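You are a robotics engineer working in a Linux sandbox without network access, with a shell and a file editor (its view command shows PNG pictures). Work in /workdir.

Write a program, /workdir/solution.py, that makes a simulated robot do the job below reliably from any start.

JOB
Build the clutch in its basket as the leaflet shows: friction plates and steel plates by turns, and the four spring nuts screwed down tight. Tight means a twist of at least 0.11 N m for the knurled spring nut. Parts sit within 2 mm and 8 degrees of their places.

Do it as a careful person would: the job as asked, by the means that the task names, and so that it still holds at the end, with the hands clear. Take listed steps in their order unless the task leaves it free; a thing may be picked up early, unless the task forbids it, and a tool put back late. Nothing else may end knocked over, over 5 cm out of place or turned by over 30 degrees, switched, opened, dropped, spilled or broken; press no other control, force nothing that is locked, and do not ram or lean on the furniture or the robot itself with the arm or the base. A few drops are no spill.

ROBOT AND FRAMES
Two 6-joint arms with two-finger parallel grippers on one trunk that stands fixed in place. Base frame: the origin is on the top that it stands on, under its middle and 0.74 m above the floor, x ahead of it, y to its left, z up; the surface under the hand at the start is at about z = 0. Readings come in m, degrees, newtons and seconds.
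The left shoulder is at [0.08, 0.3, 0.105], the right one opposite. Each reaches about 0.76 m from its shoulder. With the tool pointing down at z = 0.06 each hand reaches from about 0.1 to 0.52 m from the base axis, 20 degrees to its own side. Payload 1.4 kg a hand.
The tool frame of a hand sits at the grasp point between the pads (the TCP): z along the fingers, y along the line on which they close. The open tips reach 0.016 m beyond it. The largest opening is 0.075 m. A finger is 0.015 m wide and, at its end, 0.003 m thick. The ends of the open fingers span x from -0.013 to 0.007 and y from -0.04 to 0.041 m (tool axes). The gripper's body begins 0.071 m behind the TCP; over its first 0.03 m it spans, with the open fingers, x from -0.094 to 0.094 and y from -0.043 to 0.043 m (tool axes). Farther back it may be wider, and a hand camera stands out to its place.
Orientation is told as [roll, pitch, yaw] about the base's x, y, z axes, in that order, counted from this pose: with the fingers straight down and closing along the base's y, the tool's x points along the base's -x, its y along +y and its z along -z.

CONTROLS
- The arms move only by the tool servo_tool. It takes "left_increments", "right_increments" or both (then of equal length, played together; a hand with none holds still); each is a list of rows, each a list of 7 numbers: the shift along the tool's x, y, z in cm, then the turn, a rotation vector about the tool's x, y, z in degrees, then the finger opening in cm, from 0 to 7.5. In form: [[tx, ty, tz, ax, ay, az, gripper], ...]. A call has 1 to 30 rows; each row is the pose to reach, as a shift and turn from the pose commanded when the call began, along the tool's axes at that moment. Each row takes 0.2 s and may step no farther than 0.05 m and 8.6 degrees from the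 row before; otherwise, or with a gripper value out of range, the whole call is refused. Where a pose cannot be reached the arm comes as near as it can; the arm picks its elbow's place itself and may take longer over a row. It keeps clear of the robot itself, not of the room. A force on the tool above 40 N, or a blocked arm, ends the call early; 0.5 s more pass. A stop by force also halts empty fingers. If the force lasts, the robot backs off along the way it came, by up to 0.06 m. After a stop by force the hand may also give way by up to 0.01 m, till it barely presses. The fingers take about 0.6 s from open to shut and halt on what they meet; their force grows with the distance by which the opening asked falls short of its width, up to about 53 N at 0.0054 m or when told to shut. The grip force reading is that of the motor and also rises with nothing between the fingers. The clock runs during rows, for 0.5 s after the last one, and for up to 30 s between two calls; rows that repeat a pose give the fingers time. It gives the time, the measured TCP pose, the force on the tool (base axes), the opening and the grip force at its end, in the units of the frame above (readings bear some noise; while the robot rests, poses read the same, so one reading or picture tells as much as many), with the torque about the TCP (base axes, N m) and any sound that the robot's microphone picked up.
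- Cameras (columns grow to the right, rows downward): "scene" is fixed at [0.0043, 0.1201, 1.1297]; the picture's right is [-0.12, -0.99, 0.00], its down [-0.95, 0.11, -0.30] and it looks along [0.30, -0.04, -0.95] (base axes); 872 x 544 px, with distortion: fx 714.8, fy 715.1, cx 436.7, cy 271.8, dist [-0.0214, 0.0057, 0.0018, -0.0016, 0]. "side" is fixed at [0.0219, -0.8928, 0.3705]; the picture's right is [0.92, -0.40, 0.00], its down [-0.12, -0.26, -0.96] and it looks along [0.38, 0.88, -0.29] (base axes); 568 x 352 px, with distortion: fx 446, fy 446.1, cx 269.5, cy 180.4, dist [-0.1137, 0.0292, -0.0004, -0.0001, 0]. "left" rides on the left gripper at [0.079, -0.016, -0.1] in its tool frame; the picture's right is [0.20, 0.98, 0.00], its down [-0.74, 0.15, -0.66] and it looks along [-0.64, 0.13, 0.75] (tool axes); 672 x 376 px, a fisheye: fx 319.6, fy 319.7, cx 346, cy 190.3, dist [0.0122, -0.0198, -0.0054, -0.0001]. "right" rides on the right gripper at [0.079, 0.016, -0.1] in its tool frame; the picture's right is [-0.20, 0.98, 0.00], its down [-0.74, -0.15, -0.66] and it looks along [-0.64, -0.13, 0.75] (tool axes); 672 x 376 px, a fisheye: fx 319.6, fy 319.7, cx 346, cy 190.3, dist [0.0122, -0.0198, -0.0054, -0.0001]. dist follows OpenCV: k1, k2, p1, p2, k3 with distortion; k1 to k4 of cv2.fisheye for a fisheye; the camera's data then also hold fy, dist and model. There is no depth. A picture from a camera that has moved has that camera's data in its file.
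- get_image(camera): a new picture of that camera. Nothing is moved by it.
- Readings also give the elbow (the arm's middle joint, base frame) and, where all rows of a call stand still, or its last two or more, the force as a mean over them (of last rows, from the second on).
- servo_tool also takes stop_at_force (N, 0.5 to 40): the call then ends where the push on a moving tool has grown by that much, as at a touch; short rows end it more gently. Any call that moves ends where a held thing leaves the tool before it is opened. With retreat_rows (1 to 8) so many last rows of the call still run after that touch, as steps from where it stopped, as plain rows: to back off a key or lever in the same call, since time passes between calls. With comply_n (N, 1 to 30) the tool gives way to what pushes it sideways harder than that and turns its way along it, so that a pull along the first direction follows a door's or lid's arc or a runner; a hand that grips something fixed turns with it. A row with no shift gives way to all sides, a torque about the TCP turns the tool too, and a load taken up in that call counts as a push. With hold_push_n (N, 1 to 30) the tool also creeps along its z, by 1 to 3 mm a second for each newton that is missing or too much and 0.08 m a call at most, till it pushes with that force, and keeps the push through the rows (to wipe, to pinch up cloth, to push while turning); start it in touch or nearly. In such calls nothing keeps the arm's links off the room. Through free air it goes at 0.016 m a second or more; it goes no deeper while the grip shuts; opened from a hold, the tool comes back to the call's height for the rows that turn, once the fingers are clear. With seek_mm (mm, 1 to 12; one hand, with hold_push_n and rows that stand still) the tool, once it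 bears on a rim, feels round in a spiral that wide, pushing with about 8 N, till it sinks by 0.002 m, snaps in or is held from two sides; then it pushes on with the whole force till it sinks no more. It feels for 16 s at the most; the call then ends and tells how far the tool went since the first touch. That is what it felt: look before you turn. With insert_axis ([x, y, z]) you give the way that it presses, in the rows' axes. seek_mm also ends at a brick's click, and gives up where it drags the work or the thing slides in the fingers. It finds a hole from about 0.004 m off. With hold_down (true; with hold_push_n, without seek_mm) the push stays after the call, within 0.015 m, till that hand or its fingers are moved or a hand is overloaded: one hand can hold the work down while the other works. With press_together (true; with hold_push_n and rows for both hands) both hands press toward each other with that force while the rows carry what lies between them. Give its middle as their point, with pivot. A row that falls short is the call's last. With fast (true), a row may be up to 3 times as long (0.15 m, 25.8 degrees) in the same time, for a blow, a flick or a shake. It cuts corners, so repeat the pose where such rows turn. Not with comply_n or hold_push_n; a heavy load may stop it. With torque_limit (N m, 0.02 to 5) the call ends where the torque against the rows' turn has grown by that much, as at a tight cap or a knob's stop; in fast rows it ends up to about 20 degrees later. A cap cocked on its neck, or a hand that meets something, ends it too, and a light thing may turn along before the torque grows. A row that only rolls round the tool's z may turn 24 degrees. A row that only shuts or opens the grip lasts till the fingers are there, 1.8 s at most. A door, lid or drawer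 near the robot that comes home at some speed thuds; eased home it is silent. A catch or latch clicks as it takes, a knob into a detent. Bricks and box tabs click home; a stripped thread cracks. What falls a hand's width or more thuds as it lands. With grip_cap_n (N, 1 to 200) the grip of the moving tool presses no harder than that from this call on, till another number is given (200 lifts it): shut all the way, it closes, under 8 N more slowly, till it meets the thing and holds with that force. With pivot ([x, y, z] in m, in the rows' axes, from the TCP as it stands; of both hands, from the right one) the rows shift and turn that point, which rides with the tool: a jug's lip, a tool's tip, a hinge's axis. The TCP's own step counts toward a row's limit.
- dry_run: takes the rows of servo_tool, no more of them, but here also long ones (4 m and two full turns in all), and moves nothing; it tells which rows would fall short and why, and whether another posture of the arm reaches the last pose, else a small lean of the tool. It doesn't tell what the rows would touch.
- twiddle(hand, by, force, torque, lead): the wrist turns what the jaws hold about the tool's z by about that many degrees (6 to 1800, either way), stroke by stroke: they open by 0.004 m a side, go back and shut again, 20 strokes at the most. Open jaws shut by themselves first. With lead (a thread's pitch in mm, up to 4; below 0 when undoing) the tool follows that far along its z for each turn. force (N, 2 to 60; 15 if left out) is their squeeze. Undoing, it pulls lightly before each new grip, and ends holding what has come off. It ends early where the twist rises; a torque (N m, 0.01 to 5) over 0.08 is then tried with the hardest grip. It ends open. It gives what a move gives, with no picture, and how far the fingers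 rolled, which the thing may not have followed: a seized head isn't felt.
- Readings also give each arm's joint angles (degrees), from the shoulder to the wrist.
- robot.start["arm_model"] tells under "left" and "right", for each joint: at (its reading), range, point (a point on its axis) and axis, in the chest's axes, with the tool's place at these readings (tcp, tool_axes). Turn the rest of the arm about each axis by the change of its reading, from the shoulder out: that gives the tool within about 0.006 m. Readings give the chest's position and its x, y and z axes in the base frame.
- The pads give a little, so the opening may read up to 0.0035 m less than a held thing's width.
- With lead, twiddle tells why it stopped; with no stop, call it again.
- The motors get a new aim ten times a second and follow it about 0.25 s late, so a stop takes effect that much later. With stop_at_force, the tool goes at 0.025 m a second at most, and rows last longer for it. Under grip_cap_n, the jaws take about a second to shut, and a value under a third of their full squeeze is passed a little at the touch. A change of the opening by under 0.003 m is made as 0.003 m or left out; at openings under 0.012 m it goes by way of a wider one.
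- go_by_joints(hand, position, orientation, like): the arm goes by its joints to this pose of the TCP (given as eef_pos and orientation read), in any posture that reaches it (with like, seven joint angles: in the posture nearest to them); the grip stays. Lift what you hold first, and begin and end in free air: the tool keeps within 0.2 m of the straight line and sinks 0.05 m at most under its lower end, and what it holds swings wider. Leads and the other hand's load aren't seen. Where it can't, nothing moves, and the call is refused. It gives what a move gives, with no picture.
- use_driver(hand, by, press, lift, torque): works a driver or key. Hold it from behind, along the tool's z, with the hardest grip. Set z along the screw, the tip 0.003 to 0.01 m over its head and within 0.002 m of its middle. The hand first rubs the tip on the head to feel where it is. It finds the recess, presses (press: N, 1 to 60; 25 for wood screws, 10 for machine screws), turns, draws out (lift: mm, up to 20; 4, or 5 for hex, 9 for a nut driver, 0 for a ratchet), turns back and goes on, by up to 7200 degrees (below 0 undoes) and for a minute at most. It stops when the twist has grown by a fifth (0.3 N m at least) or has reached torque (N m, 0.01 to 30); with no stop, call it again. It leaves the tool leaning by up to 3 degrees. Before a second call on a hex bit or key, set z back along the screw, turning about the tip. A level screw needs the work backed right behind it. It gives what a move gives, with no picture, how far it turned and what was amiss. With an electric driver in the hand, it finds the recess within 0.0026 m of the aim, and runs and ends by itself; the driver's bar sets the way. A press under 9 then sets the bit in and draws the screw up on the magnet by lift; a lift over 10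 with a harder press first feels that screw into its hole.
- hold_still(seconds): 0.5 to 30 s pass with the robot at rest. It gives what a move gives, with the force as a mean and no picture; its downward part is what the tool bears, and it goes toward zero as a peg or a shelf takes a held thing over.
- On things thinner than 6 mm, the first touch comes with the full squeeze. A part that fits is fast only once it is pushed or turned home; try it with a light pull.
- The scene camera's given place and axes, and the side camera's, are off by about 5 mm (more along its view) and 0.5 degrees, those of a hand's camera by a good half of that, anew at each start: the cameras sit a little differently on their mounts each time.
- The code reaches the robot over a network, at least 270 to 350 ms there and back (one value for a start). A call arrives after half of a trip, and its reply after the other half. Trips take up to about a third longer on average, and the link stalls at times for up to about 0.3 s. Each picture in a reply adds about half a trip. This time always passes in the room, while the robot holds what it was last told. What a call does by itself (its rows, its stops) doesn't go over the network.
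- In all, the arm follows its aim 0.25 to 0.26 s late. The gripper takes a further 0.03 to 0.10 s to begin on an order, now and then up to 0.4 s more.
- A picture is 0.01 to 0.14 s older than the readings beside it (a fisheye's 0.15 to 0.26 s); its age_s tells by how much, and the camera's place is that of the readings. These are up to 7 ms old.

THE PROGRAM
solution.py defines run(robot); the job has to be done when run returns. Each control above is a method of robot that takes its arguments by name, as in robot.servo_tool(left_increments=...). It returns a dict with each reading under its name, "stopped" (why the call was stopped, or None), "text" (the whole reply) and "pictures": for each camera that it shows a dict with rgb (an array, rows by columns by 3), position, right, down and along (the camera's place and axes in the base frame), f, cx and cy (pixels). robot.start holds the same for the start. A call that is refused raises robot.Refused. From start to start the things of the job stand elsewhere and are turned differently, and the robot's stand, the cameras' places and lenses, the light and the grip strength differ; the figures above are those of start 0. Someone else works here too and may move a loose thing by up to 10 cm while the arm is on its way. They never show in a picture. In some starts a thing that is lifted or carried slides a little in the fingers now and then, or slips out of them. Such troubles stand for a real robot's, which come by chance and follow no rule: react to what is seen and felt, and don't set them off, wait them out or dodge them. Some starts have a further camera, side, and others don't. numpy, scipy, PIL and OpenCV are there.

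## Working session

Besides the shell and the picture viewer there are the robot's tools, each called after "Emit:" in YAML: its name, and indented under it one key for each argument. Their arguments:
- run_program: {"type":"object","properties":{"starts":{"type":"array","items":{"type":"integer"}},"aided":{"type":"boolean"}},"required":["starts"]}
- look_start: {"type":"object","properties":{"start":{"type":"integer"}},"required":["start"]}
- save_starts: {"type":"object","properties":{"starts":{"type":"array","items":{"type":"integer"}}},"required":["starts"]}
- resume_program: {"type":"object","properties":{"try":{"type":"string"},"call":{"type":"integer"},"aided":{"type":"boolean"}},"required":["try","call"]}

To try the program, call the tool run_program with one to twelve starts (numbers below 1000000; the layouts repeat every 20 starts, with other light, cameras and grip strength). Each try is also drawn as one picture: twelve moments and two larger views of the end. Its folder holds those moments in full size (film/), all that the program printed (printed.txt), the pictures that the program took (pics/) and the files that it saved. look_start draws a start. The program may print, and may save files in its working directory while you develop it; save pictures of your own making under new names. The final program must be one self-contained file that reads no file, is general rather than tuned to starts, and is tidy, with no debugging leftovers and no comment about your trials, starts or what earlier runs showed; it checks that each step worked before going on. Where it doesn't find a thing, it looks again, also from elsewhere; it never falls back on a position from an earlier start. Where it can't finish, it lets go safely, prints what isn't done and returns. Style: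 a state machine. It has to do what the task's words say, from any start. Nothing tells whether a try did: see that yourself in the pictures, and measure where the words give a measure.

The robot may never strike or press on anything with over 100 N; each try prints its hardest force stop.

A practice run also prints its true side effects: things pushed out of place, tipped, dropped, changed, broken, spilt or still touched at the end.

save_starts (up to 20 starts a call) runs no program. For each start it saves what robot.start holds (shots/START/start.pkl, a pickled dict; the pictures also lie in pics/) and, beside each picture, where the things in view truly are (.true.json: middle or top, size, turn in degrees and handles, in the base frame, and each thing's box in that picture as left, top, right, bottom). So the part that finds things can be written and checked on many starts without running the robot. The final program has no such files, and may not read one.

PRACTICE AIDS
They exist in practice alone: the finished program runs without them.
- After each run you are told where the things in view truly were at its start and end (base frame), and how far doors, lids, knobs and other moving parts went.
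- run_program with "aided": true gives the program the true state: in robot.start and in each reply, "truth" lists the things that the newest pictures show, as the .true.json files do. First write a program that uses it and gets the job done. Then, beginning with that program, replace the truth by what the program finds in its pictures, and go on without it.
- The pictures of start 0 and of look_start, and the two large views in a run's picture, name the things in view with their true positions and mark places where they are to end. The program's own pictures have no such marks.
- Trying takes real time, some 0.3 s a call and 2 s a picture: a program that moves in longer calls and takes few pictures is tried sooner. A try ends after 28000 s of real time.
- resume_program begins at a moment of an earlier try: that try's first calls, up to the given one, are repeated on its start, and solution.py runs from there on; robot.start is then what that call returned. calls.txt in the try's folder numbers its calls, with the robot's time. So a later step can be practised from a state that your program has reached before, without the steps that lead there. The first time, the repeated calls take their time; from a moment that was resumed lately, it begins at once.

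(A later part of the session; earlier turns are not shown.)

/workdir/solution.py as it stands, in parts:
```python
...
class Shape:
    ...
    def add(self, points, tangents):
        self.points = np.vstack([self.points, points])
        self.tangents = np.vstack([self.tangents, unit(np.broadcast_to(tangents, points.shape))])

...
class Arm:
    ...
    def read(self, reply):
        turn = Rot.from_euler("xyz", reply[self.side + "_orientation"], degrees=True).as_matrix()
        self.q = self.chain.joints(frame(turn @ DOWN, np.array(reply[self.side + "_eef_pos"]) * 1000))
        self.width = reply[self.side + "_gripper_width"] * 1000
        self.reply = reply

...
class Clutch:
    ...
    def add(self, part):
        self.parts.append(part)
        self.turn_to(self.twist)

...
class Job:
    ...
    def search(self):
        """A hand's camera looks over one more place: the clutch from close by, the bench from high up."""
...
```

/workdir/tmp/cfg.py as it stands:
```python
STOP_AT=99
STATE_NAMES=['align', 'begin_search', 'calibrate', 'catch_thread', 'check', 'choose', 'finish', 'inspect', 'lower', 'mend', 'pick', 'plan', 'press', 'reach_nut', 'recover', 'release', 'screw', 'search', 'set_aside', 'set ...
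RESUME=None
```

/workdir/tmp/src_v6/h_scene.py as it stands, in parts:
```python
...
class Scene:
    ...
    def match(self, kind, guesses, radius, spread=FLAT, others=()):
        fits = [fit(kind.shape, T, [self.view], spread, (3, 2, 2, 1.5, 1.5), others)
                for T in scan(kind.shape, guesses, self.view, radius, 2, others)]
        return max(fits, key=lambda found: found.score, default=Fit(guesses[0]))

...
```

```bash
cd /workdir && cat dev/build.py; cat dev/trace.py | head -80; cat src/a_geom.py src/e_arm.py src/d_kin.py src/d_hand.py
```

```text
import sys,re
def build(files,out='/workdir/solution.py',head=''):
    parts=[]
    for f in files:
        t=open(f if '/' in f else '/workdir/src/'+f).read()
        t=re.sub(r'^from [a-z]_\w+ import \*\n','',t,flags=re.M).strip('\n')
        parts.append(t)
    open(out,'w').write(head+'\n\n\n'.join(parts)+'\n')
if __name__=='__main__': build(sys.argv[1:])
# ======== development only ========
import pickle, base64, zlib, time as _time, traceback
np.set_printoptions(suppress=True,linewidth=200,precision=1)
KINDS={k.name:k for k in (BASKET,LEAFLET,*LARGE,*SMALL)}; KINDS.update({'tray%d'%s:TRAYS[s] for s in TRAYS}); KINDS.update({'fit%d'%s:FITTINGS[s] for s in TRAYS})
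KEYS={id(k):n for n,k in KINDS.items()}
class Proxy:
    def __init__(s,r,n=0): s.r,s.n,s.t,s.start,s.Refused,s.pics=r,n,0,r.start,r.Refused,0
    def __getattr__(s,name):
        def call(**k):
            s.n+=1; a=getattr(s.r,name)(**k); s.t=a.get('time',s.t)
            if a.get('stopped') or 'sound' in a or name in('twiddle',): say('    [%d %s] %s | %s'%(s.n,name,a.get('stopped'),a.get('sound')))
            if name=='servo_tool' and 'out of reach' in a['text']: say('    [%d short] %s'%(s.n,' '.join(l for l in a['text'].split('\n') if 'reach' in l)[:300]))
            if name=='dry_run' and 'short' in a['text']: say('    [%d dry] %s'%(s.n,a['text'][:120]))
            if 'left_eef_pos' in a and name!='dry_run':
                side=k.get('hand') or ('left' if 'left_increments' in k else 'right'); g=lambda n:a[side+'_'+n]
                CALLS.append('%d t%.1f %s %s %s r%d g%.2f %s %s w %.1f ff %.0f F %s M %s %s'%(s.n,s.t,NOW.get('state'),name[:5],side[0],len(k.get(side+'_increments',[])),k.get(side+'_increments',[[0]])[-1][-1],np.array(g('eef_pos'))*1e3,g('orientation'),g('gripper_width')*1e3,g('finger_force'),g('wrist_force'),g('torque'),a['text'] if name=='twiddle' else ''))
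            return a
        return call
def encode(job):
    table={}
    def enc(o):
        if id(o) in KEYS: return ('K',KEYS[id(o)])
        if isinstance(o,Proxy): return ('R',)
        if isinstance(o,(View,Scene)): return ('V',None)
        if isinstance(o,(list,dict,tuple)) or hasattr(o,'__dict__'):
            if id(o) not in table:
                table[id(o)]=None; keep.append(o)
                table[id(o)]=(('list',[enc(v) for v in o]) if isinstance(o,(list,tuple)) else ('dict',{k:enc(v) for k,v in o.items() if k not in('pictures','truth')}) if isinstance(o,dict)
                    else (type(o).__name__,{k:enc(v) for k,v in o.__dict__.items() if k not in('grips','steps')}))
            return ('O',id(o))
        return ('V',o)
    keep=[]; root=enc(job); return pickle.dumps((root,table))
def decode(data,robot):
    root,table=pickle.loads(data); made={}
    def dec(e):
        if e[0]=='K': return KINDS[e[1]]
        if e[0]=='R': return robot
        if e[0]=='V': return e[1]
        if e[1] not in made:
            c,body=table[e[1]]
            if c=='list': o=made[e[1]]=[]; o+=[dec(v) for v in body]
            elif c=='dict': o=made[e[1]]={}; o.update({k:dec(v) for k,v in body.items()})
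            else: o=made[e[1]]=object.__new__(globals()[c]); o.__dict__.update({k:dec(v) for k,v in body.items()})
        return made[e[1]]
    job=dec(root); job.grips=all_grips()
    for k,v in dict(setbacks=0,blanks=[],calibrated=True,retries=0,lookouts=[],turned=0.0).items(): job.__dict__.setdefault(k,v)
    for t in job.things: t.__dict__.setdefault('doubt',0.); t.__dict__.setdefault('sided',t.kind is PIN)
    job.things[0]=stands(job.hands)
    for h in job.hands: h.__dict__.setdefault('barred',[]); h.__dict__.setdefault('bays',[np.array([20,h.sign*540,170.])])
    return job
CALLS=[]; LINES=[]; FITS=[]; VIEWS=[]; STATES=[]; NOW={}
def say(*a): LINES.append(' '.join(map(str,a)))
_View=View.__init__
def _init(s,p):
    _View(s,p); s.no=len(VIEWS); VIEWS.append(dict({k:v for k,v in p.items() if k!='rgb'},call=NOW['robot'].n,state=NOW.get('state'),png=cv2.imencode('.png',p['rgb'])[1]))
View.__init__=_init
def _note(view,kind,f,guess,others=()):
    VIEWS[view.no].update(pose=view.pose,q=getattr(view,'q',None),width=getattr(view,'width',None),eye=view.arm.eye() if hasattr(view,'arm') else None)
    FITS.append((view.no,KEYS[id(kind)],f.pose,f.score,guess,[(next((n for n,k in KINDS.items() if k.shape is s),None),T) for s,T in others]))
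_ml,_ms=measure_large,measure_small
def measure_large(kind,guesses,view,radius,others=(),spread=LOOSE):
    guess=guesses[len(guesses)//2]; f=_ml(kind,guesses,view,radius,others,spread); _note(view,kind,f,guess,others); d=to_twist(inv(guess)@f.pose)
    if NOW['state']!='calibrate': say('    v%d %s %.2f n%d d %s %s'%(view.no,kind.name[:8],f.score,f.count,f.pose[:3,3]-guess[:3,3],d[3:]/DEG))
    return f
def measure_small(kind,near,views,*a,**k):
    f=_ms(kind,near,views,*a,**k)
    for v in views: _note(v,kind,f,level(*near))
    say('    v%d %s %.2f at %s tilt %.0f'%(views[0].no,kind.name,f.score,f.pose[:3,3],tilt_of(f.pose)/DEG)); return f
_fd=Clutch.find_due
def _find_due(s,view):
    seat,f=_fd(s,view); d=to_twist(inv(seat)@f.pose); _note(view,s.step.kind,f,seat,s.hiders(seat@inv(s.seat(s.step))))
    say('    DUE v%d %s %.2f n%d'%(view.no,s.step.kind.name,f.score,f.count),d[:3],d[3:]/DEG,'twist %.1f'%(s.twist/DEG)); return seat,f
Clutch.find_due=_find_due
_sink=Hand.sink
def _logsink(s,goal,slack):
    n=NOW['robot'].n; r=_sink(s,goal,slack); say('    sink',r,'lag %.1f of %.1f'%(s.pose()[2,3]-goal[2,3],slack),'calls %d'%(NOW['robot'].n-n)); return r
Hand.sink=_logsink
_arrive=Hand.arrive
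def _logarrive(s,goal,*a):
    n=NOW['robot'].n; _arrive(s,goal,*a); say('    arrive',(NOW['robot'].n-n+1)//2,s.pose()[:3,3]-goal[:3,3])
import re

import cv2
import numpy as np
from scipy.spatial.transform import Rotation as Rot

DEG = np.pi / 180
X, Y, Z = np.eye(3)
DOWN = np.diag([-1.0, 1.0, -1.0])  # the tool's axes with the fingers straight down


class Trouble(Exception):
    """A step did not go as it should."""


# ---------------------------------------------------------------- geometry
# Lengths are in mm, angles in radians, poses are 4 x 4 matrices or stacks of them.

def frame(R=np.eye(3), p=(0, 0, 0)):
    R, p = np.asarray(R, float), np.asarray(p, float)
    T = np.zeros(np.broadcast_shapes(R.shape[:-2], p.shape[:-1]) + (4, 4))
    T[..., :3, :3], T[..., :3, 3], T[..., 3, 3] = R, p, 1
    return T


def rotation(vector):
    vector = np.asarray(vector, float)
    return Rot.from_rotvec(vector.reshape(-1, 3)).as_matrix().reshape(vector.shape + (3,))


def about(axis, angle):
    return rotation(np.asarray(angle, float)[..., None] * axis)


def level(x=0.0, y=0.0, z=0.0, yaw=0.0):
    return frame(about(Z, yaw), np.stack(np.broadcast_arrays(x, y, z), -1))


def inv(T):
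    R = np.swapaxes(T[..., :3, :3], -1, -2)
    return frame(R, -(R @ T[..., :3, 3:])[..., 0])


def carry(T, points):
    return points @ np.swapaxes(T[..., :3, :3], -1, -2) + T[..., None, :3, 3]


def from_twist(d):
    return frame(rotation(d[..., 3:]), d[..., :3])


def to_twist(T):
    turn = Rot.from_matrix(T[..., :3, :3].reshape(-1, 3, 3)).as_rotvec()
    return np.concatenate([T[..., :3, 3], turn.reshape(T.shape[:-2] + (3,))], -1)


def shifted(T, by):
    return frame(p=by) @ T


def between(A, B, share):
    """Poses on the straight way from A to B."""
    return A @ from_twist(np.asarray(share, float)[..., None] * to_twist(inv(A) @ B))


def norm(v):
    return np.linalg.norm(v, axis=-1)


def unit(v):
    return v / (norm(v)[..., None] + 1e-12)


def wrap(angle, period=2 * np.pi):
    return (angle + period / 2) % period - period / 2


def yaw_of(T):
    return np.arctan2(T[..., 1, 0] - T[..., 0, 1], T[..., 0, 0] + T[..., 1, 1])


def tilt_of(T):
    return np.arccos(np.clip(T[..., 2, 2], -1, 1))


def tipped(axis):
    """The shortest rotation that takes z to this axis."""
    normal = np.cross(Z, axis)
    normal = np.where(norm(normal)[..., None] < 1e-9, X, unit(normal))
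    return rotation(normal * np.arccos(np.clip(unit(axis)[..., 2:], -1, 1)))
from c_view import *
from d_kin import *


# ---------------------------------------------------------------- moving an arm

STICK = np.array([0.2, 0.52, 0.33, 0.2, 0.33, 0.26]) * DEG  # lag of a moving joint, from friction
ROW_SHIFT, ROW_TURN = 32.0, 7.0 * DEG
OPEN = 75.0


class Arm:
    """Takes true poses, and makes up for the errors of the readings and for the joints' friction.

    errors: shift and turn of the base (6), zero offsets (6) and give under weight (6) of the
    joints, shift of the fingers (3), shift and turn of the camera on its mount (6).
    """

    def __init__(self, robot, side):
        self.robot, self.side = robot, side
        self.sign = 1 if side == "left" else -1
        self.chain = Chain(robot.start["arm_model"][side], np.array(robot.start["chest position"]))
        self.errors = np.zeros(27)
        self.sag = np.zeros(6)
        self.grip = OPEN
        self.barred = []  # postures in which the arm would meet the robot itself
        self.read(robot.start)
        self.mount = inv(self.chain.pose(self.q)) @ camera_frame(robot.start["pictures"][side])
        self.command, self.sure = None, False

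    def read(self, reply):
        turn = Rot.from_euler("xyz", reply[self.side + "_orientation"], degrees=True).as_matrix()
        self.q = self.chain.joints(frame(turn @ DOWN, np.array(reply[self.side + "_eef_pos"]) * 1000))
        self.width = reply[self.side + "_gripper_width"] * 1000
        self.reply = reply

    def footing(self, errors):
        return frame(p=self.chain.base) @ from_twist(errors[..., :6]) @ frame(p=-self.chain.base)

    def pose(self, q=None, errors=None):
        q = self.q if q is None else q
        errors = self.errors if errors is None else errors
        true = q + errors[..., 6:12] + errors[..., 12:18] * self.chain.weight(q)
        return self.footing(errors) @ self.chain.pose(true) @ frame(p=errors[..., 18:21])

    def eye(self, errors=None):
        """The camera's pose in the tool's frame."""
        return self.mount @ from_twist((self.errors if errors is None else errors)[..., 21:])

    def joints(self, T):
        true = self.chain.joints(inv(self.footing(self.errors)) @ T @ frame(p=-self.errors[18:21])) - self.errors[6:12]
        return true - self.errors[12:18] * self.chain.weight(true)

    def eased(self, T):
        """Leans the tool outward about its grasp point as far as the wrist and the elbow need."""
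        for _ in range(6):
            q = self.joints(T)
            excess = np.maximum(q[..., 3] - self.chain.high[3] + 4 * DEG, 0.3 * (28 * DEG - q[..., 2])).clip(0)
            T = frame(rotation(-excess[..., None] * about(Z, q[..., 0])[..., 1]) @ T[..., :3, :3], T[..., :3, 3])
        return T

    def strain(self, T):
        """What it costs to come near the joints' ends or a barred posture; infinite beyond them."""
        q = self.joints(T)
        margin = np.minimum(self.chain.margin(q), 0.4 * (q[..., 2] - 24 * DEG)) / DEG
        for posture in self.barred:
            margin = np.minimum(margin, 0.4 * norm(q - posture) / DEG)
        return np.where(margin > 2.5, np.maximum(8 - margin, 0) ** 2 / 60, np.inf)

    def rejoin(self):
        """Gives the arm a known command again; only in free air."""
        goal = self.eased(self.chain.pose(self.q))
        angles = Rot.from_matrix(goal[:3, :3] @ DOWN).as_euler("xyz", degrees=True)
        self.read(self.robot.go_by_joints(hand=self.side, position=(goal[:3, 3] / 1000).tolist(),
                                          orientation=angles.tolist()))
        self.command, self.sure = goal, True

    def rows(self, commands):
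        steps, last = to_twist(inv(self.command) @ commands), np.zeros(3)
        for turn in steps[:, 3:]:  # turns run on smoothly beyond half a circle
            last = turn[:] = min(turn, turn - 2 * np.pi * unit(turn), key=lambda vector: norm(vector - last))
        rows = np.c_[steps[:, :3] / 10, steps[:, 3:] / DEG, np.full(len(commands), self.grip / 10)]
        return {self.side + "_increments": rows.tolist()}

    def falls_short(self, poses):
        """For each of up to 30 true poses on a way, whether the robot's own check finds it out of reach."""
        text = self.robot.dry_run(**self.rows(self.chain.pose(self.joints(poses) + self.sag)))["text"]
        numbers = re.findall(r"\d+", "".join(re.findall(r"fall short: row ([\d, ]+)", text)))
        return np.isin(np.arange(len(poses)) + 1, np.array(numbers, int))

    def play(self, commands, **options):
        """Sends poses as rows; tells whether they all ran."""
        for first in range(0, len(commands), 30):
            part = commands[first:first + 30]
            self.read(self.robot.servo_tool(**self.rows(part), **options))
            self.command = part[-1]
            if self.reply["stopped"] or "out of reach" in self.reply["text"]:
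                self.command, self.sure = self.chain.pose(self.q), False
                return False
            lag = to_twist(inv(self.command) @ self.chain.pose(self.q))
            if norm(lag[:3]) > 28 or norm(lag[3:]) > 6 * DEG:
                return False
        return True

    def follow(self, path, free=True, pace=1.0, rest=2, **options):
        """Moves through true poses; in free air the lag that is left teaches the joints' sag."""
        before = self.q
        wanted = np.vstack([before, self.joints(np.reshape(path, (-1, 4, 4)))])
        poses = self.chain.pose(wanted)
        legs = to_twist(inv(poses[:-1]) @ poses[1:])
        length = np.r_[0, np.cumsum(np.maximum(norm(legs[:, :3]) / ROW_SHIFT, norm(legs[:, 3:]) / ROW_TURN) + 1e-6)]
        count = int(np.ceil(length[-1] / pace))
        marks = np.r_[0, 0.3, np.arange(1, count + 1), count + 0.5, count + 0.8] / (count + 0.8) * length[-1]
        wanted = np.stack([np.interp(marks, length, column) for column in wanted.T], 1)
        lead, leads = np.zeros(6), []
        for step in np.diff(wanted, axis=0):
            lead = np.clip(lead + step / (0.12 * DEG), -1, 1)
            leads.append(lead)
        commands = np.clip(wanted[1:] + self.sag + STICK * leads, self.chain.low + 0.3 * DEG, self.chain.high - 0.3 * DEG)
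        commands = np.vstack([commands] + [commands[-1]] * rest)
        if not self.play(self.chain.pose(commands), **options):
            return False
        if free and rest:
            lag = commands[-1] - self.q
            moved = np.abs(self.q - before) > 0.15 * DEG
            self.sag = np.where(moved, self.sag + 0.6 * (lag - STICK * lead - self.sag),
                                np.clip(self.sag, lag - STICK, lag + STICK)).clip(-2.5 * DEG, 2.5 * DEG)
        return True

    def set_grip(self, opening, rows=4, **options):
        self.grip = float(np.clip(opening, 0, OPEN))
        return self.play(np.array([self.command] * rows), **options)
from a_geom import *


# ---------------------------------------------------------------- kinematics

class Chain:
    """One arm's joints: turn of the base, three pitches, the wrist's swing and its roll."""

    def __init__(self, model, chest):
        used = [0, 1, 3, 4, 5, 6]
        points = (np.array(model["point"])[used] + chest) * 1000
        axes = unit(np.array(model["axis"])[used])
        tool = frame(Rot.from_matrix(np.array(model["tool_axes"]).T).as_matrix(),
                     (np.array(model["tcp"]) + chest) * 1000)
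        wrist = points[5] + axes[5] * ((points[4] - points[5]) @ axes[5])
        self.base = np.r_[points[0, :2], points[1, 2]]
        self.shoulder = norm(points[1] - self.base)
        self.links = norm(np.diff([*points[1:4], wrist], axis=0))
        self.hand = (tool[:3, 3] - wrist) @ tool[:3, :3]
        q = self.joints(tool)
        sign = np.sign((self.pose(q, axes=True)[2] * axes).sum(1))
        spans = (np.array(model["range"]) - np.array(model["at"])[:, None])[used] * DEG
        self.low, self.high = np.sort(q[:, None] + sign[:, None] * spans).T

    def pose(self, q, axes=False):
        """The tool's pose; with axes, also a point on each joint's axis and its direction."""
        turn = about(Z, q[..., 0])
        pitch = np.cumsum(q[..., 1:4], -1)
        links = self.links[:, None] * np.stack([np.cos(pitch), 0 * pitch, -np.sin(pitch)], -1)
        plane = np.concatenate([0 * links[..., :1, :], np.cumsum(links, -2)], -2) + self.shoulder * X
        points = plane @ np.swapaxes(turn, -1, -2) + self.base
        fore = turn @ about(Y, pitch[..., 2] - np.pi / 2)
        R = fore @ about(X, q[..., 4]) @ about(Z, q[..., 5]) @ DOWN
        T = frame(R, points[..., 3, :] + R @ self.hand)
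        if not axes:
            return T
        points = points[..., [0, 0, 1, 2, 3, 3], :]
        points[..., 0, :] = self.base
        side = turn[..., 1]
        return T, points, np.stack([turn[..., 2], side, side, side, fore[..., 0], -R[..., 2]], -2)

    def joints(self, T):
        """Joint angles for a pose, elbow up; out of reach, the arm comes out straight."""
        wrist = T[..., :3, 3] - T[..., :3, :3] @ self.hand - self.base
        turn = np.arctan2(wrist[..., 1], wrist[..., 0])
        M = about(Z, -turn) @ T[..., :3, :3] @ DOWN
        pitch = np.arctan2(M[..., 0, 2], M[..., 2, 2]) + np.pi / 2
        upper, lower, last = self.links
        out = norm(wrist[..., :2]) - self.shoulder - last * np.cos(pitch)
        drop = -wrist[..., 2] - last * np.sin(pitch)
        elbow = np.arccos(np.clip((out ** 2 + drop ** 2 - upper ** 2 - lower ** 2) / (2 * upper * lower), -1, 1))
        lift = np.arctan2(drop, out) - np.arctan2(lower * np.sin(elbow), upper + lower * np.cos(elbow))
        return np.stack([turn, lift, elbow, pitch - lift - elbow, -np.arcsin(np.clip(M[..., 1, 2], -1, 1)),
                         np.arctan2(M[..., 1, 0], M[..., 1, 1])], -1)

    def weight(self, q):
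        """The rough torque that the arm's own weight puts on each joint, N m."""
        T, points, axes = self.pose(q, axes=True)
        ends = np.concatenate([points[..., 1:5, :], T[..., None, :3, 3]], -2)
        middles = (ends[..., 1:, :] + ends[..., :-1, :]) / 2
        borne = np.triu(np.ones((4, 4)))[[0, 0, 1, 2, 3, 3]] * [1.5, 1.0, 0.5, 0.9]
        moment = borne @ middles - borne.sum(1)[:, None] * points
        return (np.cross(moment, -9.8e-3 * Z) * axes).sum(-1)

    def margin(self, q):
        return np.minimum(q - self.low, self.high - q).min(-1)
from c_view import *


# ---------------------------------------------------------------- the gripper, in the tool's frame

TIP = 15.5
FINGER = np.array([  # z, x of the far edge, thickness; the edge beside the camera is straight
    [TIP, -5.9, 2.5], [14.0, -7.3, 3.0], [-1.85, -22.5, 5.8], [-5.85, -26.3, 6.5], [-11.3, -30.6, 7.5],
    [-27.85, -43.7, 14.4], [-45.85, -60.0, 21.9], [-54.0, -70.0, 27.0], [-71.0, -90.0, 22.0]])
FINGER_BACK = 5.7


def finger_slice(z, width, side):
    """The corners of a finger's cross-section: inner back, outer back, outer far, inner far."""
    far, thick = (np.interp(-z, -FINGER[:, 0], FINGER[:, k]) for k in (1, 2))
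    inner, outer = side * (width / 2 - 0.1 + (16 - z) * 0.041), side * (width / 2 + thick)
    return np.array([[FINGER_BACK, inner, z], [FINGER_BACK, outer, z], [far, outer, z], [far, inner, z]])


def finger_outline(width, eye_y):
    s = Shape()
    for side in (1, -1):
        slices = [finger_slice(z, width, side) for z in FINGER[:7, 0]]
        for a, b in zip(slices, slices[1:]):
            s.line(a[1], b[1], 2 + int(a[0, 2] - b[0, 2]) // 3)
        s.line(slices[0][0] + side * 0.5 * Y, slices[0][1] - side * Y, 4)
        if width / 2 - side * eye_y > 7:
            for a, b in ((slices[0][0], slices[0][3]), (slices[0][3], slices[3][3]), (slices[3][3], slices[5][3])):
                s.line(a, b, 8)
        elif width / 2 - side * eye_y < -3:
            s.line(slices[0][0], slices[5][0], 12)
    return s


def cover_hand(view, eye, width):
    """Takes the gripper and the lens's dark corners out of a hand camera's picture."""
    view.free[:] = 0
    cv2.circle(view.free, view.centre.astype(int), int(1.02 * view.focal[0]), 1, -1)
    for side in (1, -1):
        corners = [view.lens(carry(inv(eye), finger_slice(z, width, side))) for z in FINGER[:, 0]]
        for a, b in zip(corners, corners[1:]):
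            view.cover(np.vstack([a, b]), 6)
    body = np.array([[x, y, z] for x in (-94, -40, 0) for y in np.linspace(-50, 50, 5) for z in (-63, -100)])
    view.cover(view.lens(carry(inv(eye), body)))


def hand_points(width):
    """Points on the fingers, and on the gripper's body, camera and wrist."""
    fingers = []
    for side in (1, -1):
        for z in (TIP, 11, 5, -2, -8, -14, -20, -30, -45, -60):
            a, b, c, d = finger_slice(z, width, side)
            share = np.linspace(0, 1, 3 if z > 8 else 5 if z > -5 else 7)[:, None]
            fingers += [b + (c - b) * share, a + (d - a) * share[[0, 1, -1]]]
    body = [[x, y, -68] for x in (-94, -70, -45, -20, 5) for y in (-45, -22, 0, 22, 45)]
    body += [[x, y, z] for x, z in ((-94, -130), (-80, -200), (-44, -240), (5, -200)) for y in (-40, 0, 40)]
    body += [[x, y, z] for x, z in ((66, -90), (96, -86), (108, -115)) for y in (-36, 0, 36)]
    return np.vstack(fingers), np.array(body, float)
```

```bash
cd /workdir && python3 dev/mk.py final && cat > tmp/lint.py <<'E'
import ast,re,collections,io,tokenize
src=open('/workdir/solution.py').read(); t=ast.parse(src)
loads=collections.Counter(); attr_load=collections.Counter(); attr_store=set()
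for n in ast.walk(t):
    if isinstance(n,ast.Name) and isinstance(n.ctx,ast.Load): loads[n.id]+=1
    if isinstance(n,ast.Attribute):
        (attr_load.update([n.attr]) if isinstance(n.ctx,ast.Load) else attr_store.add(n.attr))
for n in t.body:
    names=[n.name] if isinstance(n,(ast.FunctionDef,ast.ClassDef)) else [x.id for tg in getattr(n,'targets',[]) for x in ast.walk(tg) if isinstance(x,ast.Name)]
    for x in names:
        if not loads[x] and x!='run': print('unused top',x)
    if isinstance(n,ast.ClassDef):
        for m in n.body:
            if isinstance(m,ast.FunctionDef) and not attr_load[m.name] and not m.name.startswith('__'): print('unused method',n.name,m.name)
print('attrs never read',attr_store-set(attr_load))
for f in ast.walk(t):
    if isinstance(f,ast.FunctionDef):
        st={x.id for x in ast.walk(f) if isinstance(x,ast.Name) and isinstance(x.ctx,ast.Store)}|{a.arg for a in f.args.args}
        ld={x.id for x in ast.walk(f) if isinstance(x,ast.Name) and isinstance(x.ctx,ast.Load)}
        u=st-ld-{'_','self'}
        if u: print('unused local',f.name,u)
import builtins
defined={x.id for x in ast.walk(t) if isinstance(x,ast.Name) and isinstance(x.ctx,ast.Store)}|{n.name for n in ast.walk(t) if isinstance(n,(ast.FunctionDef,ast.ClassDef))}|{a.arg for n in ast.walk(t) if isinstance(n,ast.arguments) for a in n.args+n.kwonlyargs+[x for x in (n.vararg,n.kwarg) if x]}|{(a.asname or a.name).split('.')[0] for n in ast.walk(t) if isinstance(n,(ast.Import,ast.ImportFrom)) for a in n.names}|{n.name for n in ast.walk(t) if isinstance(n,ast.ExceptHandler)}
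print('undefined',set(loads)-defined-set(dir(builtins)))
print('imports',[ (n.lineno,ast.unparse(n)) for n in ast.walk(t) if isinstance(n,(ast.Import,ast.ImportFrom))])
print('lines',src.count('\n'),'long',[(i+1,len(l)) for i,l in enumerate(src.split('\n')) if len(l)>130])
print([l for l in src.split('\n') if re.search(r'print\(|open\(|truth|\btri(al|es)\b|start \d|debug|TODO',l)])
E
python3 tmp/lint.py
```

```text
attrs never read {'rest'}
undefined set()
imports [(1, 'import re'), (3, 'import cv2'), (4, 'import numpy as np'), (5, 'from scipy.spatial.transform import Rotation as Rot')]
lines 2377 long [(447, 131), (1196, 133), (1416, 139), (1425, 135), (1789, 135), (1898, 135), (2070, 132), (2169, 142)]
['            print(f"{state.__name__}: {trouble}")', '            print(f"inspect: no {kind.name} at {part.at.round()}")', '            trial = max(step.entry - 7, self.drop - 2.5)', '            if not hand.sink(self.target @ level(z=trial) @ inv(hand.held), step.entry - 2 - trial):', '        print("Not done:", ", ".join(step.kind.name for step in STEPS[done:]))', '        print("The clutch is built and its four nuts are tight.")']
```

```bash
cd /workdir && cat src/g_world.py src/h_scene.py src/j_plan.py
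```

```text
from f_calib import *


# ---------------------------------------------------------------- the things on the bench

class Kind:
    """period: the turn that leaves it the same, 0 if round; rest: its origin's height when it stands."""

    def __init__(self, name, shape, colour=None, count=1, period=360, rest=0.0):
        self.name, self.shape, self.colour, self.count = name, shape, colour, count
        self.period, self.rest = period * DEG, rest
        rims = [(around(tube[3], 0, 12 if tube[3] < 20 else 24) + tube[:2], z) for tube in shape.tubes for z in tube[4:6]]
        hull = [np.insert(rim, 2, z, 1) for rim, z in rims]
        signs = np.stack(np.meshgrid(*[(-1, 1)] * 3), -1).reshape(-1, 3)
        self.hull = np.vstack(hull + [middle + half * signs for middle, half in shape.blocks])
        self.size = norm(self.hull).max()
        self.radius = norm(self.hull[:, :2]).max()


BASKET = Kind("basket", basket_shape(), "grey", period=180)
HUB = Kind("hub", hub_shape(), "grey", period=90)
FRICTION = Kind("friction plate", friction_shape(), "brown", 4, 60)
STEEL = Kind("steel plate", steel_shape(), "grey", 3, 30)
PRESSURE = Kind("pressure plate", pressure_shape(), "red", period=90)
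SPACER = Kind("spacer", bush_shape(9.6, 16, 4), "brass", 1, 0, 4)
BEARING = Kind("bearing", bush_shape(3.85, 12.9, 6, (6.4, 10.3)), "grey", 1, 0, 6)
PIN = Kind("pin", pin_shape(), "grey", 1, 0, 13)
SPRING = Kind("spring", bush_shape(5.85, 8, 11.25, rounded=1.2), "blue", 4, 0, 11.1)
NUT = Kind("nut", bush_shape(3.15, 9.8, 6, sunk=1.0), "brass", 4, 0, 6)
LEAFLET = Kind("leaflet", leaflet_shape())
TRAYS = {side: Kind("tray", tray_shape(side)) for side in (1, -1)}
FITTINGS = {side: Kind("fittings", fittings_shape(side)) for side in (1, -1)}
PLATES = FRICTION, STEEL
LARGE, SMALL = (HUB, PRESSURE, *PLATES), (SPRING, SPACER, NUT, BEARING, PIN)


class Thing:
    """close: a hand's camera has measured it; seen: where the scene camera last had it;
    doubt: how unlike its kind it looked there; sided: it matters which of its ends is up."""

    def __init__(self, kind, pose, doubt=0.0):
        self.kind, self.pose, self.doubt = kind, pose, doubt
        self.close, self.seen, self.sided = False, pose[:3, 3], kind is PIN

    @property
    def at(self):
        return self.pose[:3, 3]

    def distance(self, points):
        if self.kind in SMALL and not self.close:
            return np.maximum(norm((points - self.at)[..., :2]) - self.kind.size, points[..., 2] - TRAY_TOP - 2 * self.kind.size)
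        return self.kind.shape.distance((points - self.at) @ self.pose[:3, :3])

    def bounds(self):
        if self.kind in SMALL:
            return self.at - 2 * self.kind.size, self.at + 2 * self.kind.size
        hull = carry(self.pose, self.kind.hull)
        return hull.min(0) - 1, hull.max(0) + 1


def gaps(things, points, reach, slack=0.0):
    """The least distance of each set of points from the bench and from each thing, up to reach."""
    found = [(points[..., 2] - slack).min(-1)]
    slack = np.broadcast_to(slack, points.shape[:-1])
    first, last = points.reshape(-1, 3).min(0), points.reshape(-1, 3).max(0)
    for thing in things:
        low, high = thing.bounds() + np.array([[-1], [1]]) * (reach + slack.max())
        if (low < last).all() and (high > first).all():
            near = ((points > low) & (points < high)).all(-1)
            distances = np.full(near.shape, float(reach))
            distances[near] = thing.distance(points[near]) - slack[near]
            found.append(distances.min(-1))
    return np.minimum(found, reach)


def stands(arms):
    """The arms' feet and the camera's pole."""
    s = Shape()
    for arm in arms:
        s.block((*arm.chain.base[:2], 0), (37, 106, 50))
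        s.tube(0, 52, 0, 95, arm.chain.base[:2])
        s.tube(0, 34, 0, 400, arm.chain.base[:2])
    s.tube(0, 54, 0, 20)
    s.tube(0, 44, 0, 75)
    s.tube(0, 20, 0, 700, (-15, 0))
    return Thing(Kind("stand", s), level())


def hiders(things):
    return [(thing.kind.shape, thing.pose) for thing in things]
from g_world import *


# ---------------------------------------------------------------- searching the scene camera's picture

CELL = 2.0
FIELD = np.stack(np.meshgrid(np.arange(0, 780, CELL), np.arange(-640, 640, CELL), 15, indexing="ij"), -1)[:, :, 0]
BANDS = {  # colour, inner and outer radius, weight
    BASKET: [("grey", 0, 74, 0.7), ("blue", 66, 100, 2.0), ("grey", 110, 122, -0.5)],
    HUB: [("grey", 0, 51, 1.0), ("grey", 58, 68, -0.7)],
    PRESSURE: [("red", 0, 51, 1.0), ("red", 58, 66, -0.7)],
    FRICTION: [("brown", 43, 53, 1.0), ("brown", 30, 39, -0.7), ("brown", 57, 64, -0.7)],
    STEEL: [("grey", 43, 52, 1.0), ("grey", 0, 34, -0.8), ("grey", 57, 63, -0.5)]}
FLAT = np.array([8, 8, 0.5, 0.005, 0.005, 0.1])  # how far a level thing may stray in a fit


class Scene:
    """A picture of the bench from high up; the robot, and what has been found, is struck out."""

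    def __init__(self, view, arms):
        self.view = view
        self.grid = view.pixels(FIELD).astype(np.float32)
        rows, columns = np.indices(view.free.shape)
        x, y, _ = view.ground(np.stack([columns, rows], -1), 15).T.reshape(3, *rows.shape)
        self.open = view.free * ((x > 25) & (x < 750) & (np.abs(y) < 635))
        ball = np.array([[x, y, z] for x in (-1, 1) for y in (-1, 1) for z in (-1, 1)])
        for arm in arms:
            tool, joints, _ = arm.chain.pose(arm.q, axes=True)
            self.strike(joints[0] + ball * [40, 105, 0] - joints[0, 2] * Z)
            if not view.fisheye:
                links = [joints[0] * [1, 1, 0], *joints[1:5]]
                for a, b in zip(links, links[1:]):
                    self.strike(np.vstack([a + ball * [42, 42, 25], b + ball * [42, 42, 25]]))
                self.strike(carry(tool, np.vstack(hand_points(arm.width))))
        self.strike(np.vstack([np.c_[around(58, 0, 12), np.full(12, z)] for z in (0, 25)]))

    def realigned(self, seen, true):
        """The change of the camera's pose that shows the true places where things were seen."""
        pixels, change, spread = self.view.pixels(np.array(seen)), np.zeros(6), np.r_[[8] * 3, [0.012] * 3]
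        for attempt in range(8):
            trials = self.view.pose @ from_twist(change + np.vstack([np.zeros(6), np.diag(spread) * 1e-3]))
            misses = (self.view.lens(carry(inv(trials), np.array(true))) - pixels).reshape(7, -1) / 0.6
            slope = (misses[1:] - misses[0]) * 1e3
            weighed = slope / (1 + misses[0] ** 2 / 9 * (attempt > 0))
            change -= spread * np.linalg.solve(weighed @ slope.T + np.eye(6), weighed @ misses[0] + change / spread)
        return from_twist(change)

    def strike(self, points, grow=1):
        hull = cv2.convexHull(self.view.pixels(points).round().astype(np.int32))
        cv2.fillConvexPoly(self.open, hull, 0)
        cv2.polylines(self.open, [hull], True, 0, grow)

    def strike_thing(self, thing):
        if thing.kind in PLATES:
            rim = self.view.pixels(carry(thing.pose, np.c_[around(48, 0, 36), np.ones(36)]))
            cv2.polylines(self.open, [rim.round().astype(np.int32)], True, 0, 15)
            for tab in around(57, 0, 6) if thing.kind is FRICTION else []:
                self.strike(carry(thing.pose, np.c_[tab + around(8, 0, 8), np.ones(8)]))
        else:
            self.strike(carry(thing.pose, thing.kind.hull[:8] if thing.kind is LEAFLET else thing.kind.hull), 3)

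    def plan(self, colour, struck=True):
        """A colour's map, seen from straight above."""
        return cv2.remap(self.view.colour(colour) * (self.open if struck else 1), self.grid, None, cv2.INTER_LINEAR)

    def match(self, kind, guesses, radius, spread=FLAT, others=()):
        fits = [fit(kind.shape, T, [self.view], spread, (3, 2, 2, 1.5, 1.5), others)
                for T in scan(kind.shape, guesses, self.view, radius, 2, others)]
        return max(fits, key=lambda found: found.score, default=Fit(guesses[0]))

    def leaflet(self):
        grey, best = self.plan("grey", False), (-np.inf,)
        ahead, aside = np.mgrid[-30:31, -125:126] * CELL
        for yaw in np.arange(-20, 21, 4) * DEG:
            x, y = ahead * np.cos(yaw) + aside * np.sin(yaw), aside * np.cos(yaw) - ahead * np.sin(yaw)
            depth = np.minimum(x, 208 + 0.15 * x - np.abs(y))
            bands = [(low < depth) & (depth < low + 12) for low in (0, -12)]
            scores = cv2.filter2D(grey, -1, bands[0] / bands[0].sum() - bands[1] / bands[1].sum())
            best = max(best, (scores.max(), yaw, scores.argmax()))
        foot = self.view.ground(self.grid.reshape(-1, 2)[best[2]], 0)[0]
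        guesses = [level(*foot, best[1] + turn * DEG) @ frame(about(Y, LEAFLET_LEAN)) for turn in (-2, 0, 2)]
        return Thing(LEAFLET, self.match(LEAFLET, guesses, 8, [5, 8, 3, 0.01, 0.08, 0.03]).pose) if best[0] > 0.4 else None

    def large(self, kind, count):
        """The best matches for a large part, by colour first and then by its edges."""
        radii, scores = norm(np.moveaxis(np.mgrid[-62:63, -62:63], 0, -1)) * CELL, 0
        for colour, inner, outer, weight in BANDS[kind]:
            band = (inner <= radii) & (radii < outer)
            scores = scores + cv2.filter2D(self.plan(colour), -1, band * weight / band.sum())
        found = []
        while len(found) < count and scores.max() > 0.45:
            index = np.unravel_index(scores.argmax(), scores.shape)
            scores[norm(FIELD - FIELD[index]) < 30] = 0
            base = RAIL_TOP * (kind not in (BASKET, HUB))
            x, y, _ = self.view.ground(self.grid[index], base + kind.hull[:, 2].max() / 5)[0]
            guesses = level(x, y, base, np.arange(0, kind.period, 6 * DEG))
            best = self.match(kind, guesses, 8, LOOSE * [1, 1, 0.1, 1, 1, 1] if kind is PRESSURE else FLAT)
            found.append(Thing(kind, best.pose))
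            self.strike_thing(found[-1])
        return found

    def tray(self, side, plates):
        """A tray's pose, from the square that its plates lie on and from its own edges."""
        cells = np.c_[around(PITCH / 2 ** 0.5, 45, 4), np.zeros(4)]
        spots = np.array([plate.at * [1, 1, 0] for plate in plates])
        poses = np.array([level(*spot, yaw) @ level(*-cell)
                          for spot in spots for cell in cells for yaw in np.arange(-30, 30) * DEG])
        misses = spots[:, None] - carry(poses, cells)[:, None]
        near = norm(misses)[..., None] < 15
        poses = shifted(poses, (misses * near).sum((1, 2)) / near.sum((1, 2)))
        costs = (np.minimum(norm(misses).min(2), 15) ** 2).sum(1) / 200
        return min(zip(poses[costs < costs.min() + 0.15], costs[costs < costs.min() + 0.15]), key=lambda option:
                   option[1] - sum(self.view.likeness(kinds[side].shape, option[0]) for kinds in (TRAYS, FITTINGS)))[0]

    def unlikeness(self, kind, contour):
        """How unlike a small part on bare wood a patch of the picture is, and where it lies."""
        view, eye = self.view, self.view.pose[:3, 3]
        at = view.ground(contour[:, 0].mean(0), TRAY_TOP + 5)[0]
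        across = tipped(unit(at - eye))[:, :2]
        sides = cv2.minAreaRect((view.rays(contour[:, 0]) @ across * norm(at - eye)).astype(np.float32))[1]
        sides = np.array(sides) + {"blue": -2.5, "grey": 2.3, "brass": 0.5}[kind.colour]
        unround = np.abs(sides - 2 * kind.radius)
        unfit = np.abs(sides - sides.clip(min(2 * kind.radius, np.ptp(kind.hull[:, 2])), 2 * kind.size))
        miss = (unround + (unfit + 0.2 * unround)[::-1]).min()
        ring = view.pixels(at + around(kind.size + 8, 0, 24) @ across.T)
        ring = tuple(np.clip(ring.round().astype(int), 0, view.size - 1).T[::-1])
        miss += 14 * max(0, 0.85 - np.maximum(view.colour("wood")[ring], 0.75 * (self.open[ring] == 0)).mean())
        if kind.colour == "brass" or miss > 12:
            return miss, at
        inside = cv2.drawContours(np.zeros_like(self.open), [contour], -1, 1, -1) > 0
        cold = np.percentile(view.colour("cold")[inside], 85)
        light = view.tone[inside].mean(1) / np.median(view.tone[ring].mean(1))
        miss += 25 * max(0, 0.68 - cold if kind is SPRING else max(cold - 0.55, 0.33 - cold))
        return miss + 25 * max(0, light.mean() - 0.92, 0.6 - light.min() if kind is PIN else light.min() - 0.7), at

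    def small(self, kind, count, middle, blanks, limit):
        """The likeliest places of a small part: near the middle of the work, and off the blanks, where a closer
        look has found nothing."""
        ranked, found = [], []
        colour = "grey" if kind is SPRING else kind.colour
        for colour, least, doubt in (colour, 0.5, 0), (colour, 0.2, 2), (colour, 0.8, 2), ("blue", 0.3, 2):
            patches = (self.view.colour(colour) * self.open > least).astype(np.uint8)
            for contour in cv2.findContours(patches, cv2.RETR_EXTERNAL, cv2.CHAIN_APPROX_NONE)[0]:
                if 8 <= len(contour) < 200 and (colour != "blue" or kind is SPRING):
                    miss, at = self.unlikeness(kind, contour)
                    miss += max(0, norm(at - middle) - 500) / 10 + 5 * sum(norm((at - blank)[:2]) < 15 for blank in blanks)
                    ranked.append((miss + doubt, at, contour))
        for miss, at, contour in sorted(ranked, key=lambda item: item[0]):
            if miss < limit and len(found) < count and all(norm(at - thing.at) > 14 for thing in found):
                self.strike(self.view.ground(contour[:, 0], 0), 3)
                found.append(Thing(kind, level(*at), miss))
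        return found
from i_learn import *


# ---------------------------------------------------------------- choosing a grasp

NUT_OPENING = 26.5


def side_grips(kind, width, low, high, tilts, places=(level(),), step=2.0, extra=0.0):
    """Ways to pinch a part across the y axis of each place, on the line from low to high along its z.

    Each is the tool's pose in the part's frame, the part's width there, and a cost.
    """
    grips, line = [], np.linspace(low, high, 17)[:, None] * Z
    offsets = np.stack(np.meshgrid(np.arange(-4, 5, 2), 0, np.arange(TIP - 13.5, TIP + 7, step)), -1).reshape(-1, 3)
    fingers = np.vstack([hand_points(width)[0], hand_points(width + 6)[0]])
    for tilt in tilts:
        tools = frame(about(Y, tilt * DEG) @ DOWN, Z * (low + high) / 2) @ frame(p=-offsets)
        x, _, z = np.moveaxis(carry(inv(tools), line), -1, 0)
        inside = np.minimum.reduce([TIP + 1 - z, FINGER_BACK - x, 0.72 * (x - np.interp(-z, -FINGER[:, 0], FINGER[:, 1]))])
        hold = np.clip(inside / 3.5, 0, 1).mean(1) * (high - low) / min(high - low, 10)
        costs = 2.5 * np.maximum(1 - hold, 0) + 0.02 * np.abs(offsets[:, 0]) + 0.01 * np.abs(offsets[:, 2] - 9) + extra
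        for place in places:
            good = (hold > 0.33) & (kind.shape.distance(carry(place @ tools, fingers)).min(1) > -0.9)
            grips += [(place @ tool, width, cost) for tool, cost in zip(tools[good], costs[good])]
    return grips


def rim_grips(kind, inner, outer, thick, turn, extra=0.0):
    places = [level(yaw=turn * DEG) @ level((inner + outer) / 2, yaw=side * np.pi / 2) for side in (1, -1)]
    return [grip for grip in side_grips(kind, outer - inner, 0, thick, range(-20, 21, 10), places, 1.0, extra)
            if carry(grip[0], Z[None] * TIP)[0, 2] > -4.5]


def round_grips(kind, low, high, step=2.0, sweep=90):
    return side_grips(kind, 2 * kind.radius, low, high, np.arange(-sweep, sweep + 1, 5 * step), step=step)


def end_grips(kind):
    across = frame(np.array([Y, Z, X]).T)
    return side_grips(kind, 2 * kind.hull[:, 2].max(), -kind.radius + 1, kind.radius - 1, [0], [across, FLIP @ across], extra=0.5)


def all_grips():
    return {
        SPACER: round_grips(SPACER, -4, 4, 1.0),
        HUB: side_grips(HUB, 68, 38, 56, range(-30, 31, 10), [level(yaw=45 * DEG)], 4.0),
        FRICTION: rim_grips(FRICTION, 41.9, 60, 3, 0) + rim_grips(FRICTION, 41.9, 53.3, 3, 30, 0.5),
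        STEEL: rim_grips(STEEL, 38.35, 53, 2, 0),
        PRESSURE: side_grips(PRESSURE, 35.2, 10, 24, range(-30, 31, 10), level(yaw=np.arange(0, 90, 15) * DEG), 3.0),
        BEARING: round_grips(BEARING, -6, 6),
        PIN: round_grips(PIN, 0, 11, sweep=180),
        SPRING: round_grips(SPRING, -10, 10) + end_grips(SPRING),
        NUT: round_grips(NUT, -6, 6, sweep=180) + end_grips(NUT)}


def turns_of(kind):
    return level(yaw=np.arange(0, 2 * np.pi - 0.01, kind.period or 15 * DEG))


def hand_cloud(*widths):
    """Points on the hand's body and on its fingers at these openings, and the further room that each point needs."""
    body = hand_points(0)[1]
    points = np.vstack([body] + [hand_points(width)[0] for width in widths])
    return points, 6.0 * (np.arange(len(points)) < len(body))


def awkwardness(arm, tools, steepest):
    """The cost of poses for their lean and for the arm's posture; infinite where it cannot take them."""
    lean = np.arccos(np.clip(-tools[..., 2, 2], -1, 1)) / DEG
    costs = np.full(lean.shape, np.inf)
    tried = lean < steepest
    if tried.any():
        poses = tools[tried]
        camera = (poses @ arm.mount)[:, :3, 3]
        wrist = poses[:, :3, 3] - poses[:, :3, :3] @ arm.chain.hand
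        eye_out, wrist_out = norm((np.array([camera, wrist]) - arm.chain.base)[..., :2])
        room = np.minimum(eye_out - np.interp(camera[:, 2], [100, 160], [165, 125]), wrist_out - 135)
        cramp = np.where((eye_out > 70) & (wrist_out > 85), np.maximum(25 - room, 0) / 50 + np.maximum(-room, 0) / 50, np.inf)
        costs[tried] = (lean[tried] / 38) ** 2 + arm.strain(poses) + cramp
    return costs


def crowding(things, tools, widths, least, ample):
    """The cost of poses for what is near the hand; infinite where less than the least room is left."""
    points, slack = hand_cloud(*widths)
    room = gaps(things, carry(tools, points) + 1.5 * Z, ample, slack)
    return np.where(room.min(0) > least, (((ample - room) / (ample - least)) ** 2).sum(0), np.inf)


class Move:
    """A part's way in one grasp: pick and goal are its poses, grip is the tool's pose in its frame."""

    def __init__(self, cost, arm=None, pick=None, grip=None, width=None, gap=None, goal=None):
        self.cost, self.arm, self.pick, self.grip, self.width, self.gap, self.goal = cost, arm, pick, grip, width, gap, goal


def plan_move(arms, thing, grips, things, goals, goal_costs, hover, steepest, banned=(), swing=0.0):
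    """The cheapest grasp that suits both where the part is and one of its goal poses, with room to swing it there."""
    picks = thing.pose @ turns_of(thing.kind)
    if thing.kind in SMALL and not thing.sided:
        picks = np.concatenate([picks, picks @ FLIP])
    tools, widths, own = map(np.array, zip(*grips))
    room = (1.8, 5.0) if thing.kind in PLATES else (0.6, 2.5)
    options = []
    for arm in arms:
        taking = awkwardness(arm, picks @ tools[:, None], 50) + own[:, None]
        grip, pick = np.nonzero(np.isfinite(taking))
        if len(grip):
            taking[grip, pick] += 2 * crowding(things, picks[pick] @ tools[grip], (), 0, 10)
        for tool in banned:
            apart = to_twist(inv(tool) @ picks @ tools[:, None])
            taking += 1.5 * ((norm(apart[..., :3]) < 15) & (norm(apart[..., 3:]) < 25 * DEG))
        usable = np.isfinite(taking).any(1)
        giving = awkwardness(arm, goals @ tools[usable, None], steepest) + goal_costs
        options += [(take.min() + give.min(), arm, k, take, give) for k, take, give in zip(np.flatnonzero(usable), taking[usable], giving)]
    best = Move(np.inf)
    for bound, arm, k, take, give in sorted(options, key=lambda option: option[0]):
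        if bound >= best.cost:
            break
        choices = []
        for gap, extra in ((min(6, (OPEN - widths[k]) / 2), 0), (3, 0.6)):
            tried = np.flatnonzero(take + give.min() + extra < best.cost)
            if len(tried):
                costs = take[tried] + extra + 2.8 * crowding(things, picks[tried] @ tools[k], (widths[k] + 2 * gap, widths[k]), 0, 4.5)
                choices.append((costs.min(), gap, tried[costs.argmin()]))
        cost, gap, pick = min(choices)
        tried = np.flatnonzero(give + cost < best.cost)
        if len(tried):
            placed = goals[tried] @ tools[k]
            raised = shifted(placed, np.maximum(hover - goals[tried, 2, 3], 0)[:, None] * Z)
            costs = cost + give[tried] + arm.strain(raised) + crowding(things, placed, (widths[k] + 4, widths[k]), *room)
            costs += np.minimum(arm.strain(goals[tried] @ level(yaw=-swing) @ tools[k]), 2) * (swing > 0)
            if costs.min() < best.cost:
                best = Move(costs.min(), arm, picks[pick], tools[k], widths[k], gap, goals[tried[costs.argmin()]])
    return best


def stroke_room(arm, centre, grip, things, sweep=150):
    """For each turn of a nut's pose in steps of 5 degrees clockwise, how many more steps the hand can give it."""
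    tools = centre @ level(yaw=-np.arange(0, 360, 5) * DEG) @ grip
    costs = awkwardness(arm, tools, 50)
    free = (costs < 1.4) & np.isfinite(crowding(things, tools, (NUT_OPENING,), -0.5, 1))
    ahead = (np.arange(72)[:, None] + np.arange(sweep // 5 + 1)) % 72
    return np.cumprod(free[ahead], 1).sum(1) - 1, costs[ahead]


def plan_stroke(arm, centre, things):
    """The grip on a nut from which the hand can turn it farthest, and the angles of that stroke."""
    options = []
    for tilt in (0, -10, 10, -20, 20):
        grip = frame(about(Y, tilt * DEG) @ DOWN) @ frame(p=[0, 0, 3.5 - TIP])
        room, costs = stroke_room(arm, centre, grip, things)
        first = np.argmax(room - np.minimum(costs, 1).mean(1))
        options.append((room[first] - 0.4 * abs(tilt), level(yaw=-5 * first * DEG) @ grip, room[first]))
    _, grip, room = max(options, key=lambda option: option[0])
    return grip, -np.arange(room + 1) * 5 * DEG
```

```bash
cd /workdir && cat > tmp/slips.py <<'E'
import sys,glob,re
for d in sorted(glob.glob('/workdir/runs/03[0-9]_start*')+glob.glob('/workdir/runs/04[0-9]_start*')):
    try: L=open(d+'/trace.txt').read().split('\n')
    except: continue
    part=st=None
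    for i,l in enumerate(L):
        m=re.match(r'\d+ t(\d+) (\w+) ?(.*)',l)
        if m:
            st=m.group(2)
            if st=='choose': part=m.group(3); 
        if 'TROUBLE' in l and ('left the tool' in l or 'slipped' in l):
            before=[x for x in L[:i] if ' cost ' in x][-1]
            nxt=[]; 
            for x in L[i+1:]:
                m=re.match(r'\d+ t(\d+) (\w+) ?(.*)',x)
                if m:
                    nxt.append(m.group(2))
                    if m.group(2)=='choose' and m.group(3)!=part: break
            after=[x for x in L[i:] if ' cost ' in x][:1]
            g=lambda s: re.search(r'at (\[.*?\]) tilt (\d+)',s).group(0) if s else ''
            print(d.split('/')[-1][:12],part,st,g(before),'->',g(after[0] if after else ''),len(nxt))
E
python3 tmp/slips.py
```

```text
035_start100 friction plate #5 pick at [302.3 472.9  16.5] tilt 1 -> at [304.3 474.5  16.3] tilt 0 13
035_start100 friction plate #7 pick at [438.  321.8  16.7] tilt 0 -> at [435.4 321.   16.6] tilt 0 13
035_start100 bearing #11 pick at [507.3 -25.    6. ] tilt 0 -> at [505.5 -25.    6. ] tilt 0 13
035_start113 friction plate #9 pick at [446.8 386.9  17.6] tilt 1 -> at [446.4 387.2  18. ] tilt 1 13
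035_start113 pressure plate #10 align at [ 394.2 -357.8   16.3] tilt 1 -> at [ 393.9 -357.5   16.6] tilt 1 13
038_start203 friction plate #9 align at [419.3 177.5  18.1] tilt 1 -> at [383.7  67.3  22.6] tilt 12 18
038_start207 friction plate #5 align at [274.8 270.5  17.4] tilt 1 -> at [276.7 257.8  17.3] tilt 1 13
038_start207 steel plate #6 pick at [ 282.2 -249.1   17.5] tilt 0 -> at [ 281.  -249.9   17. ] tilt 0 13
038_start211 bearing #11 pick at [ 381.8 -153.2   21.8] tilt 0 -> at [ 377.6 -157.9   21.8] tilt 0 13
038_start214 friction plate #3 align at [259.8 391.3  17.4] tilt 1 -> at [322.3 254.4  20.6] tilt 0 13
038_start214 steel plate #4 align at [ 375.5 -240.7   18. ] tilt 0 -> at [ 345.8 -154.6    9.9] tilt 1 13
038_start214 friction plate #9 pick at [402.6 387.7  17.7] tilt 0 -> at [402.8 386.   17.6] tilt 0 13
038_start215 spacer #1 lower at [635.7 359.    4. ] tilt 0 -> at [458.2  96.5   0.8] tilt 0 4
038_start215 pressure plate #10 pick at [ 428.1 -267.    16.6] tilt 7 -> at [ 425.4 -266.7   16.5] tilt 7 13
```

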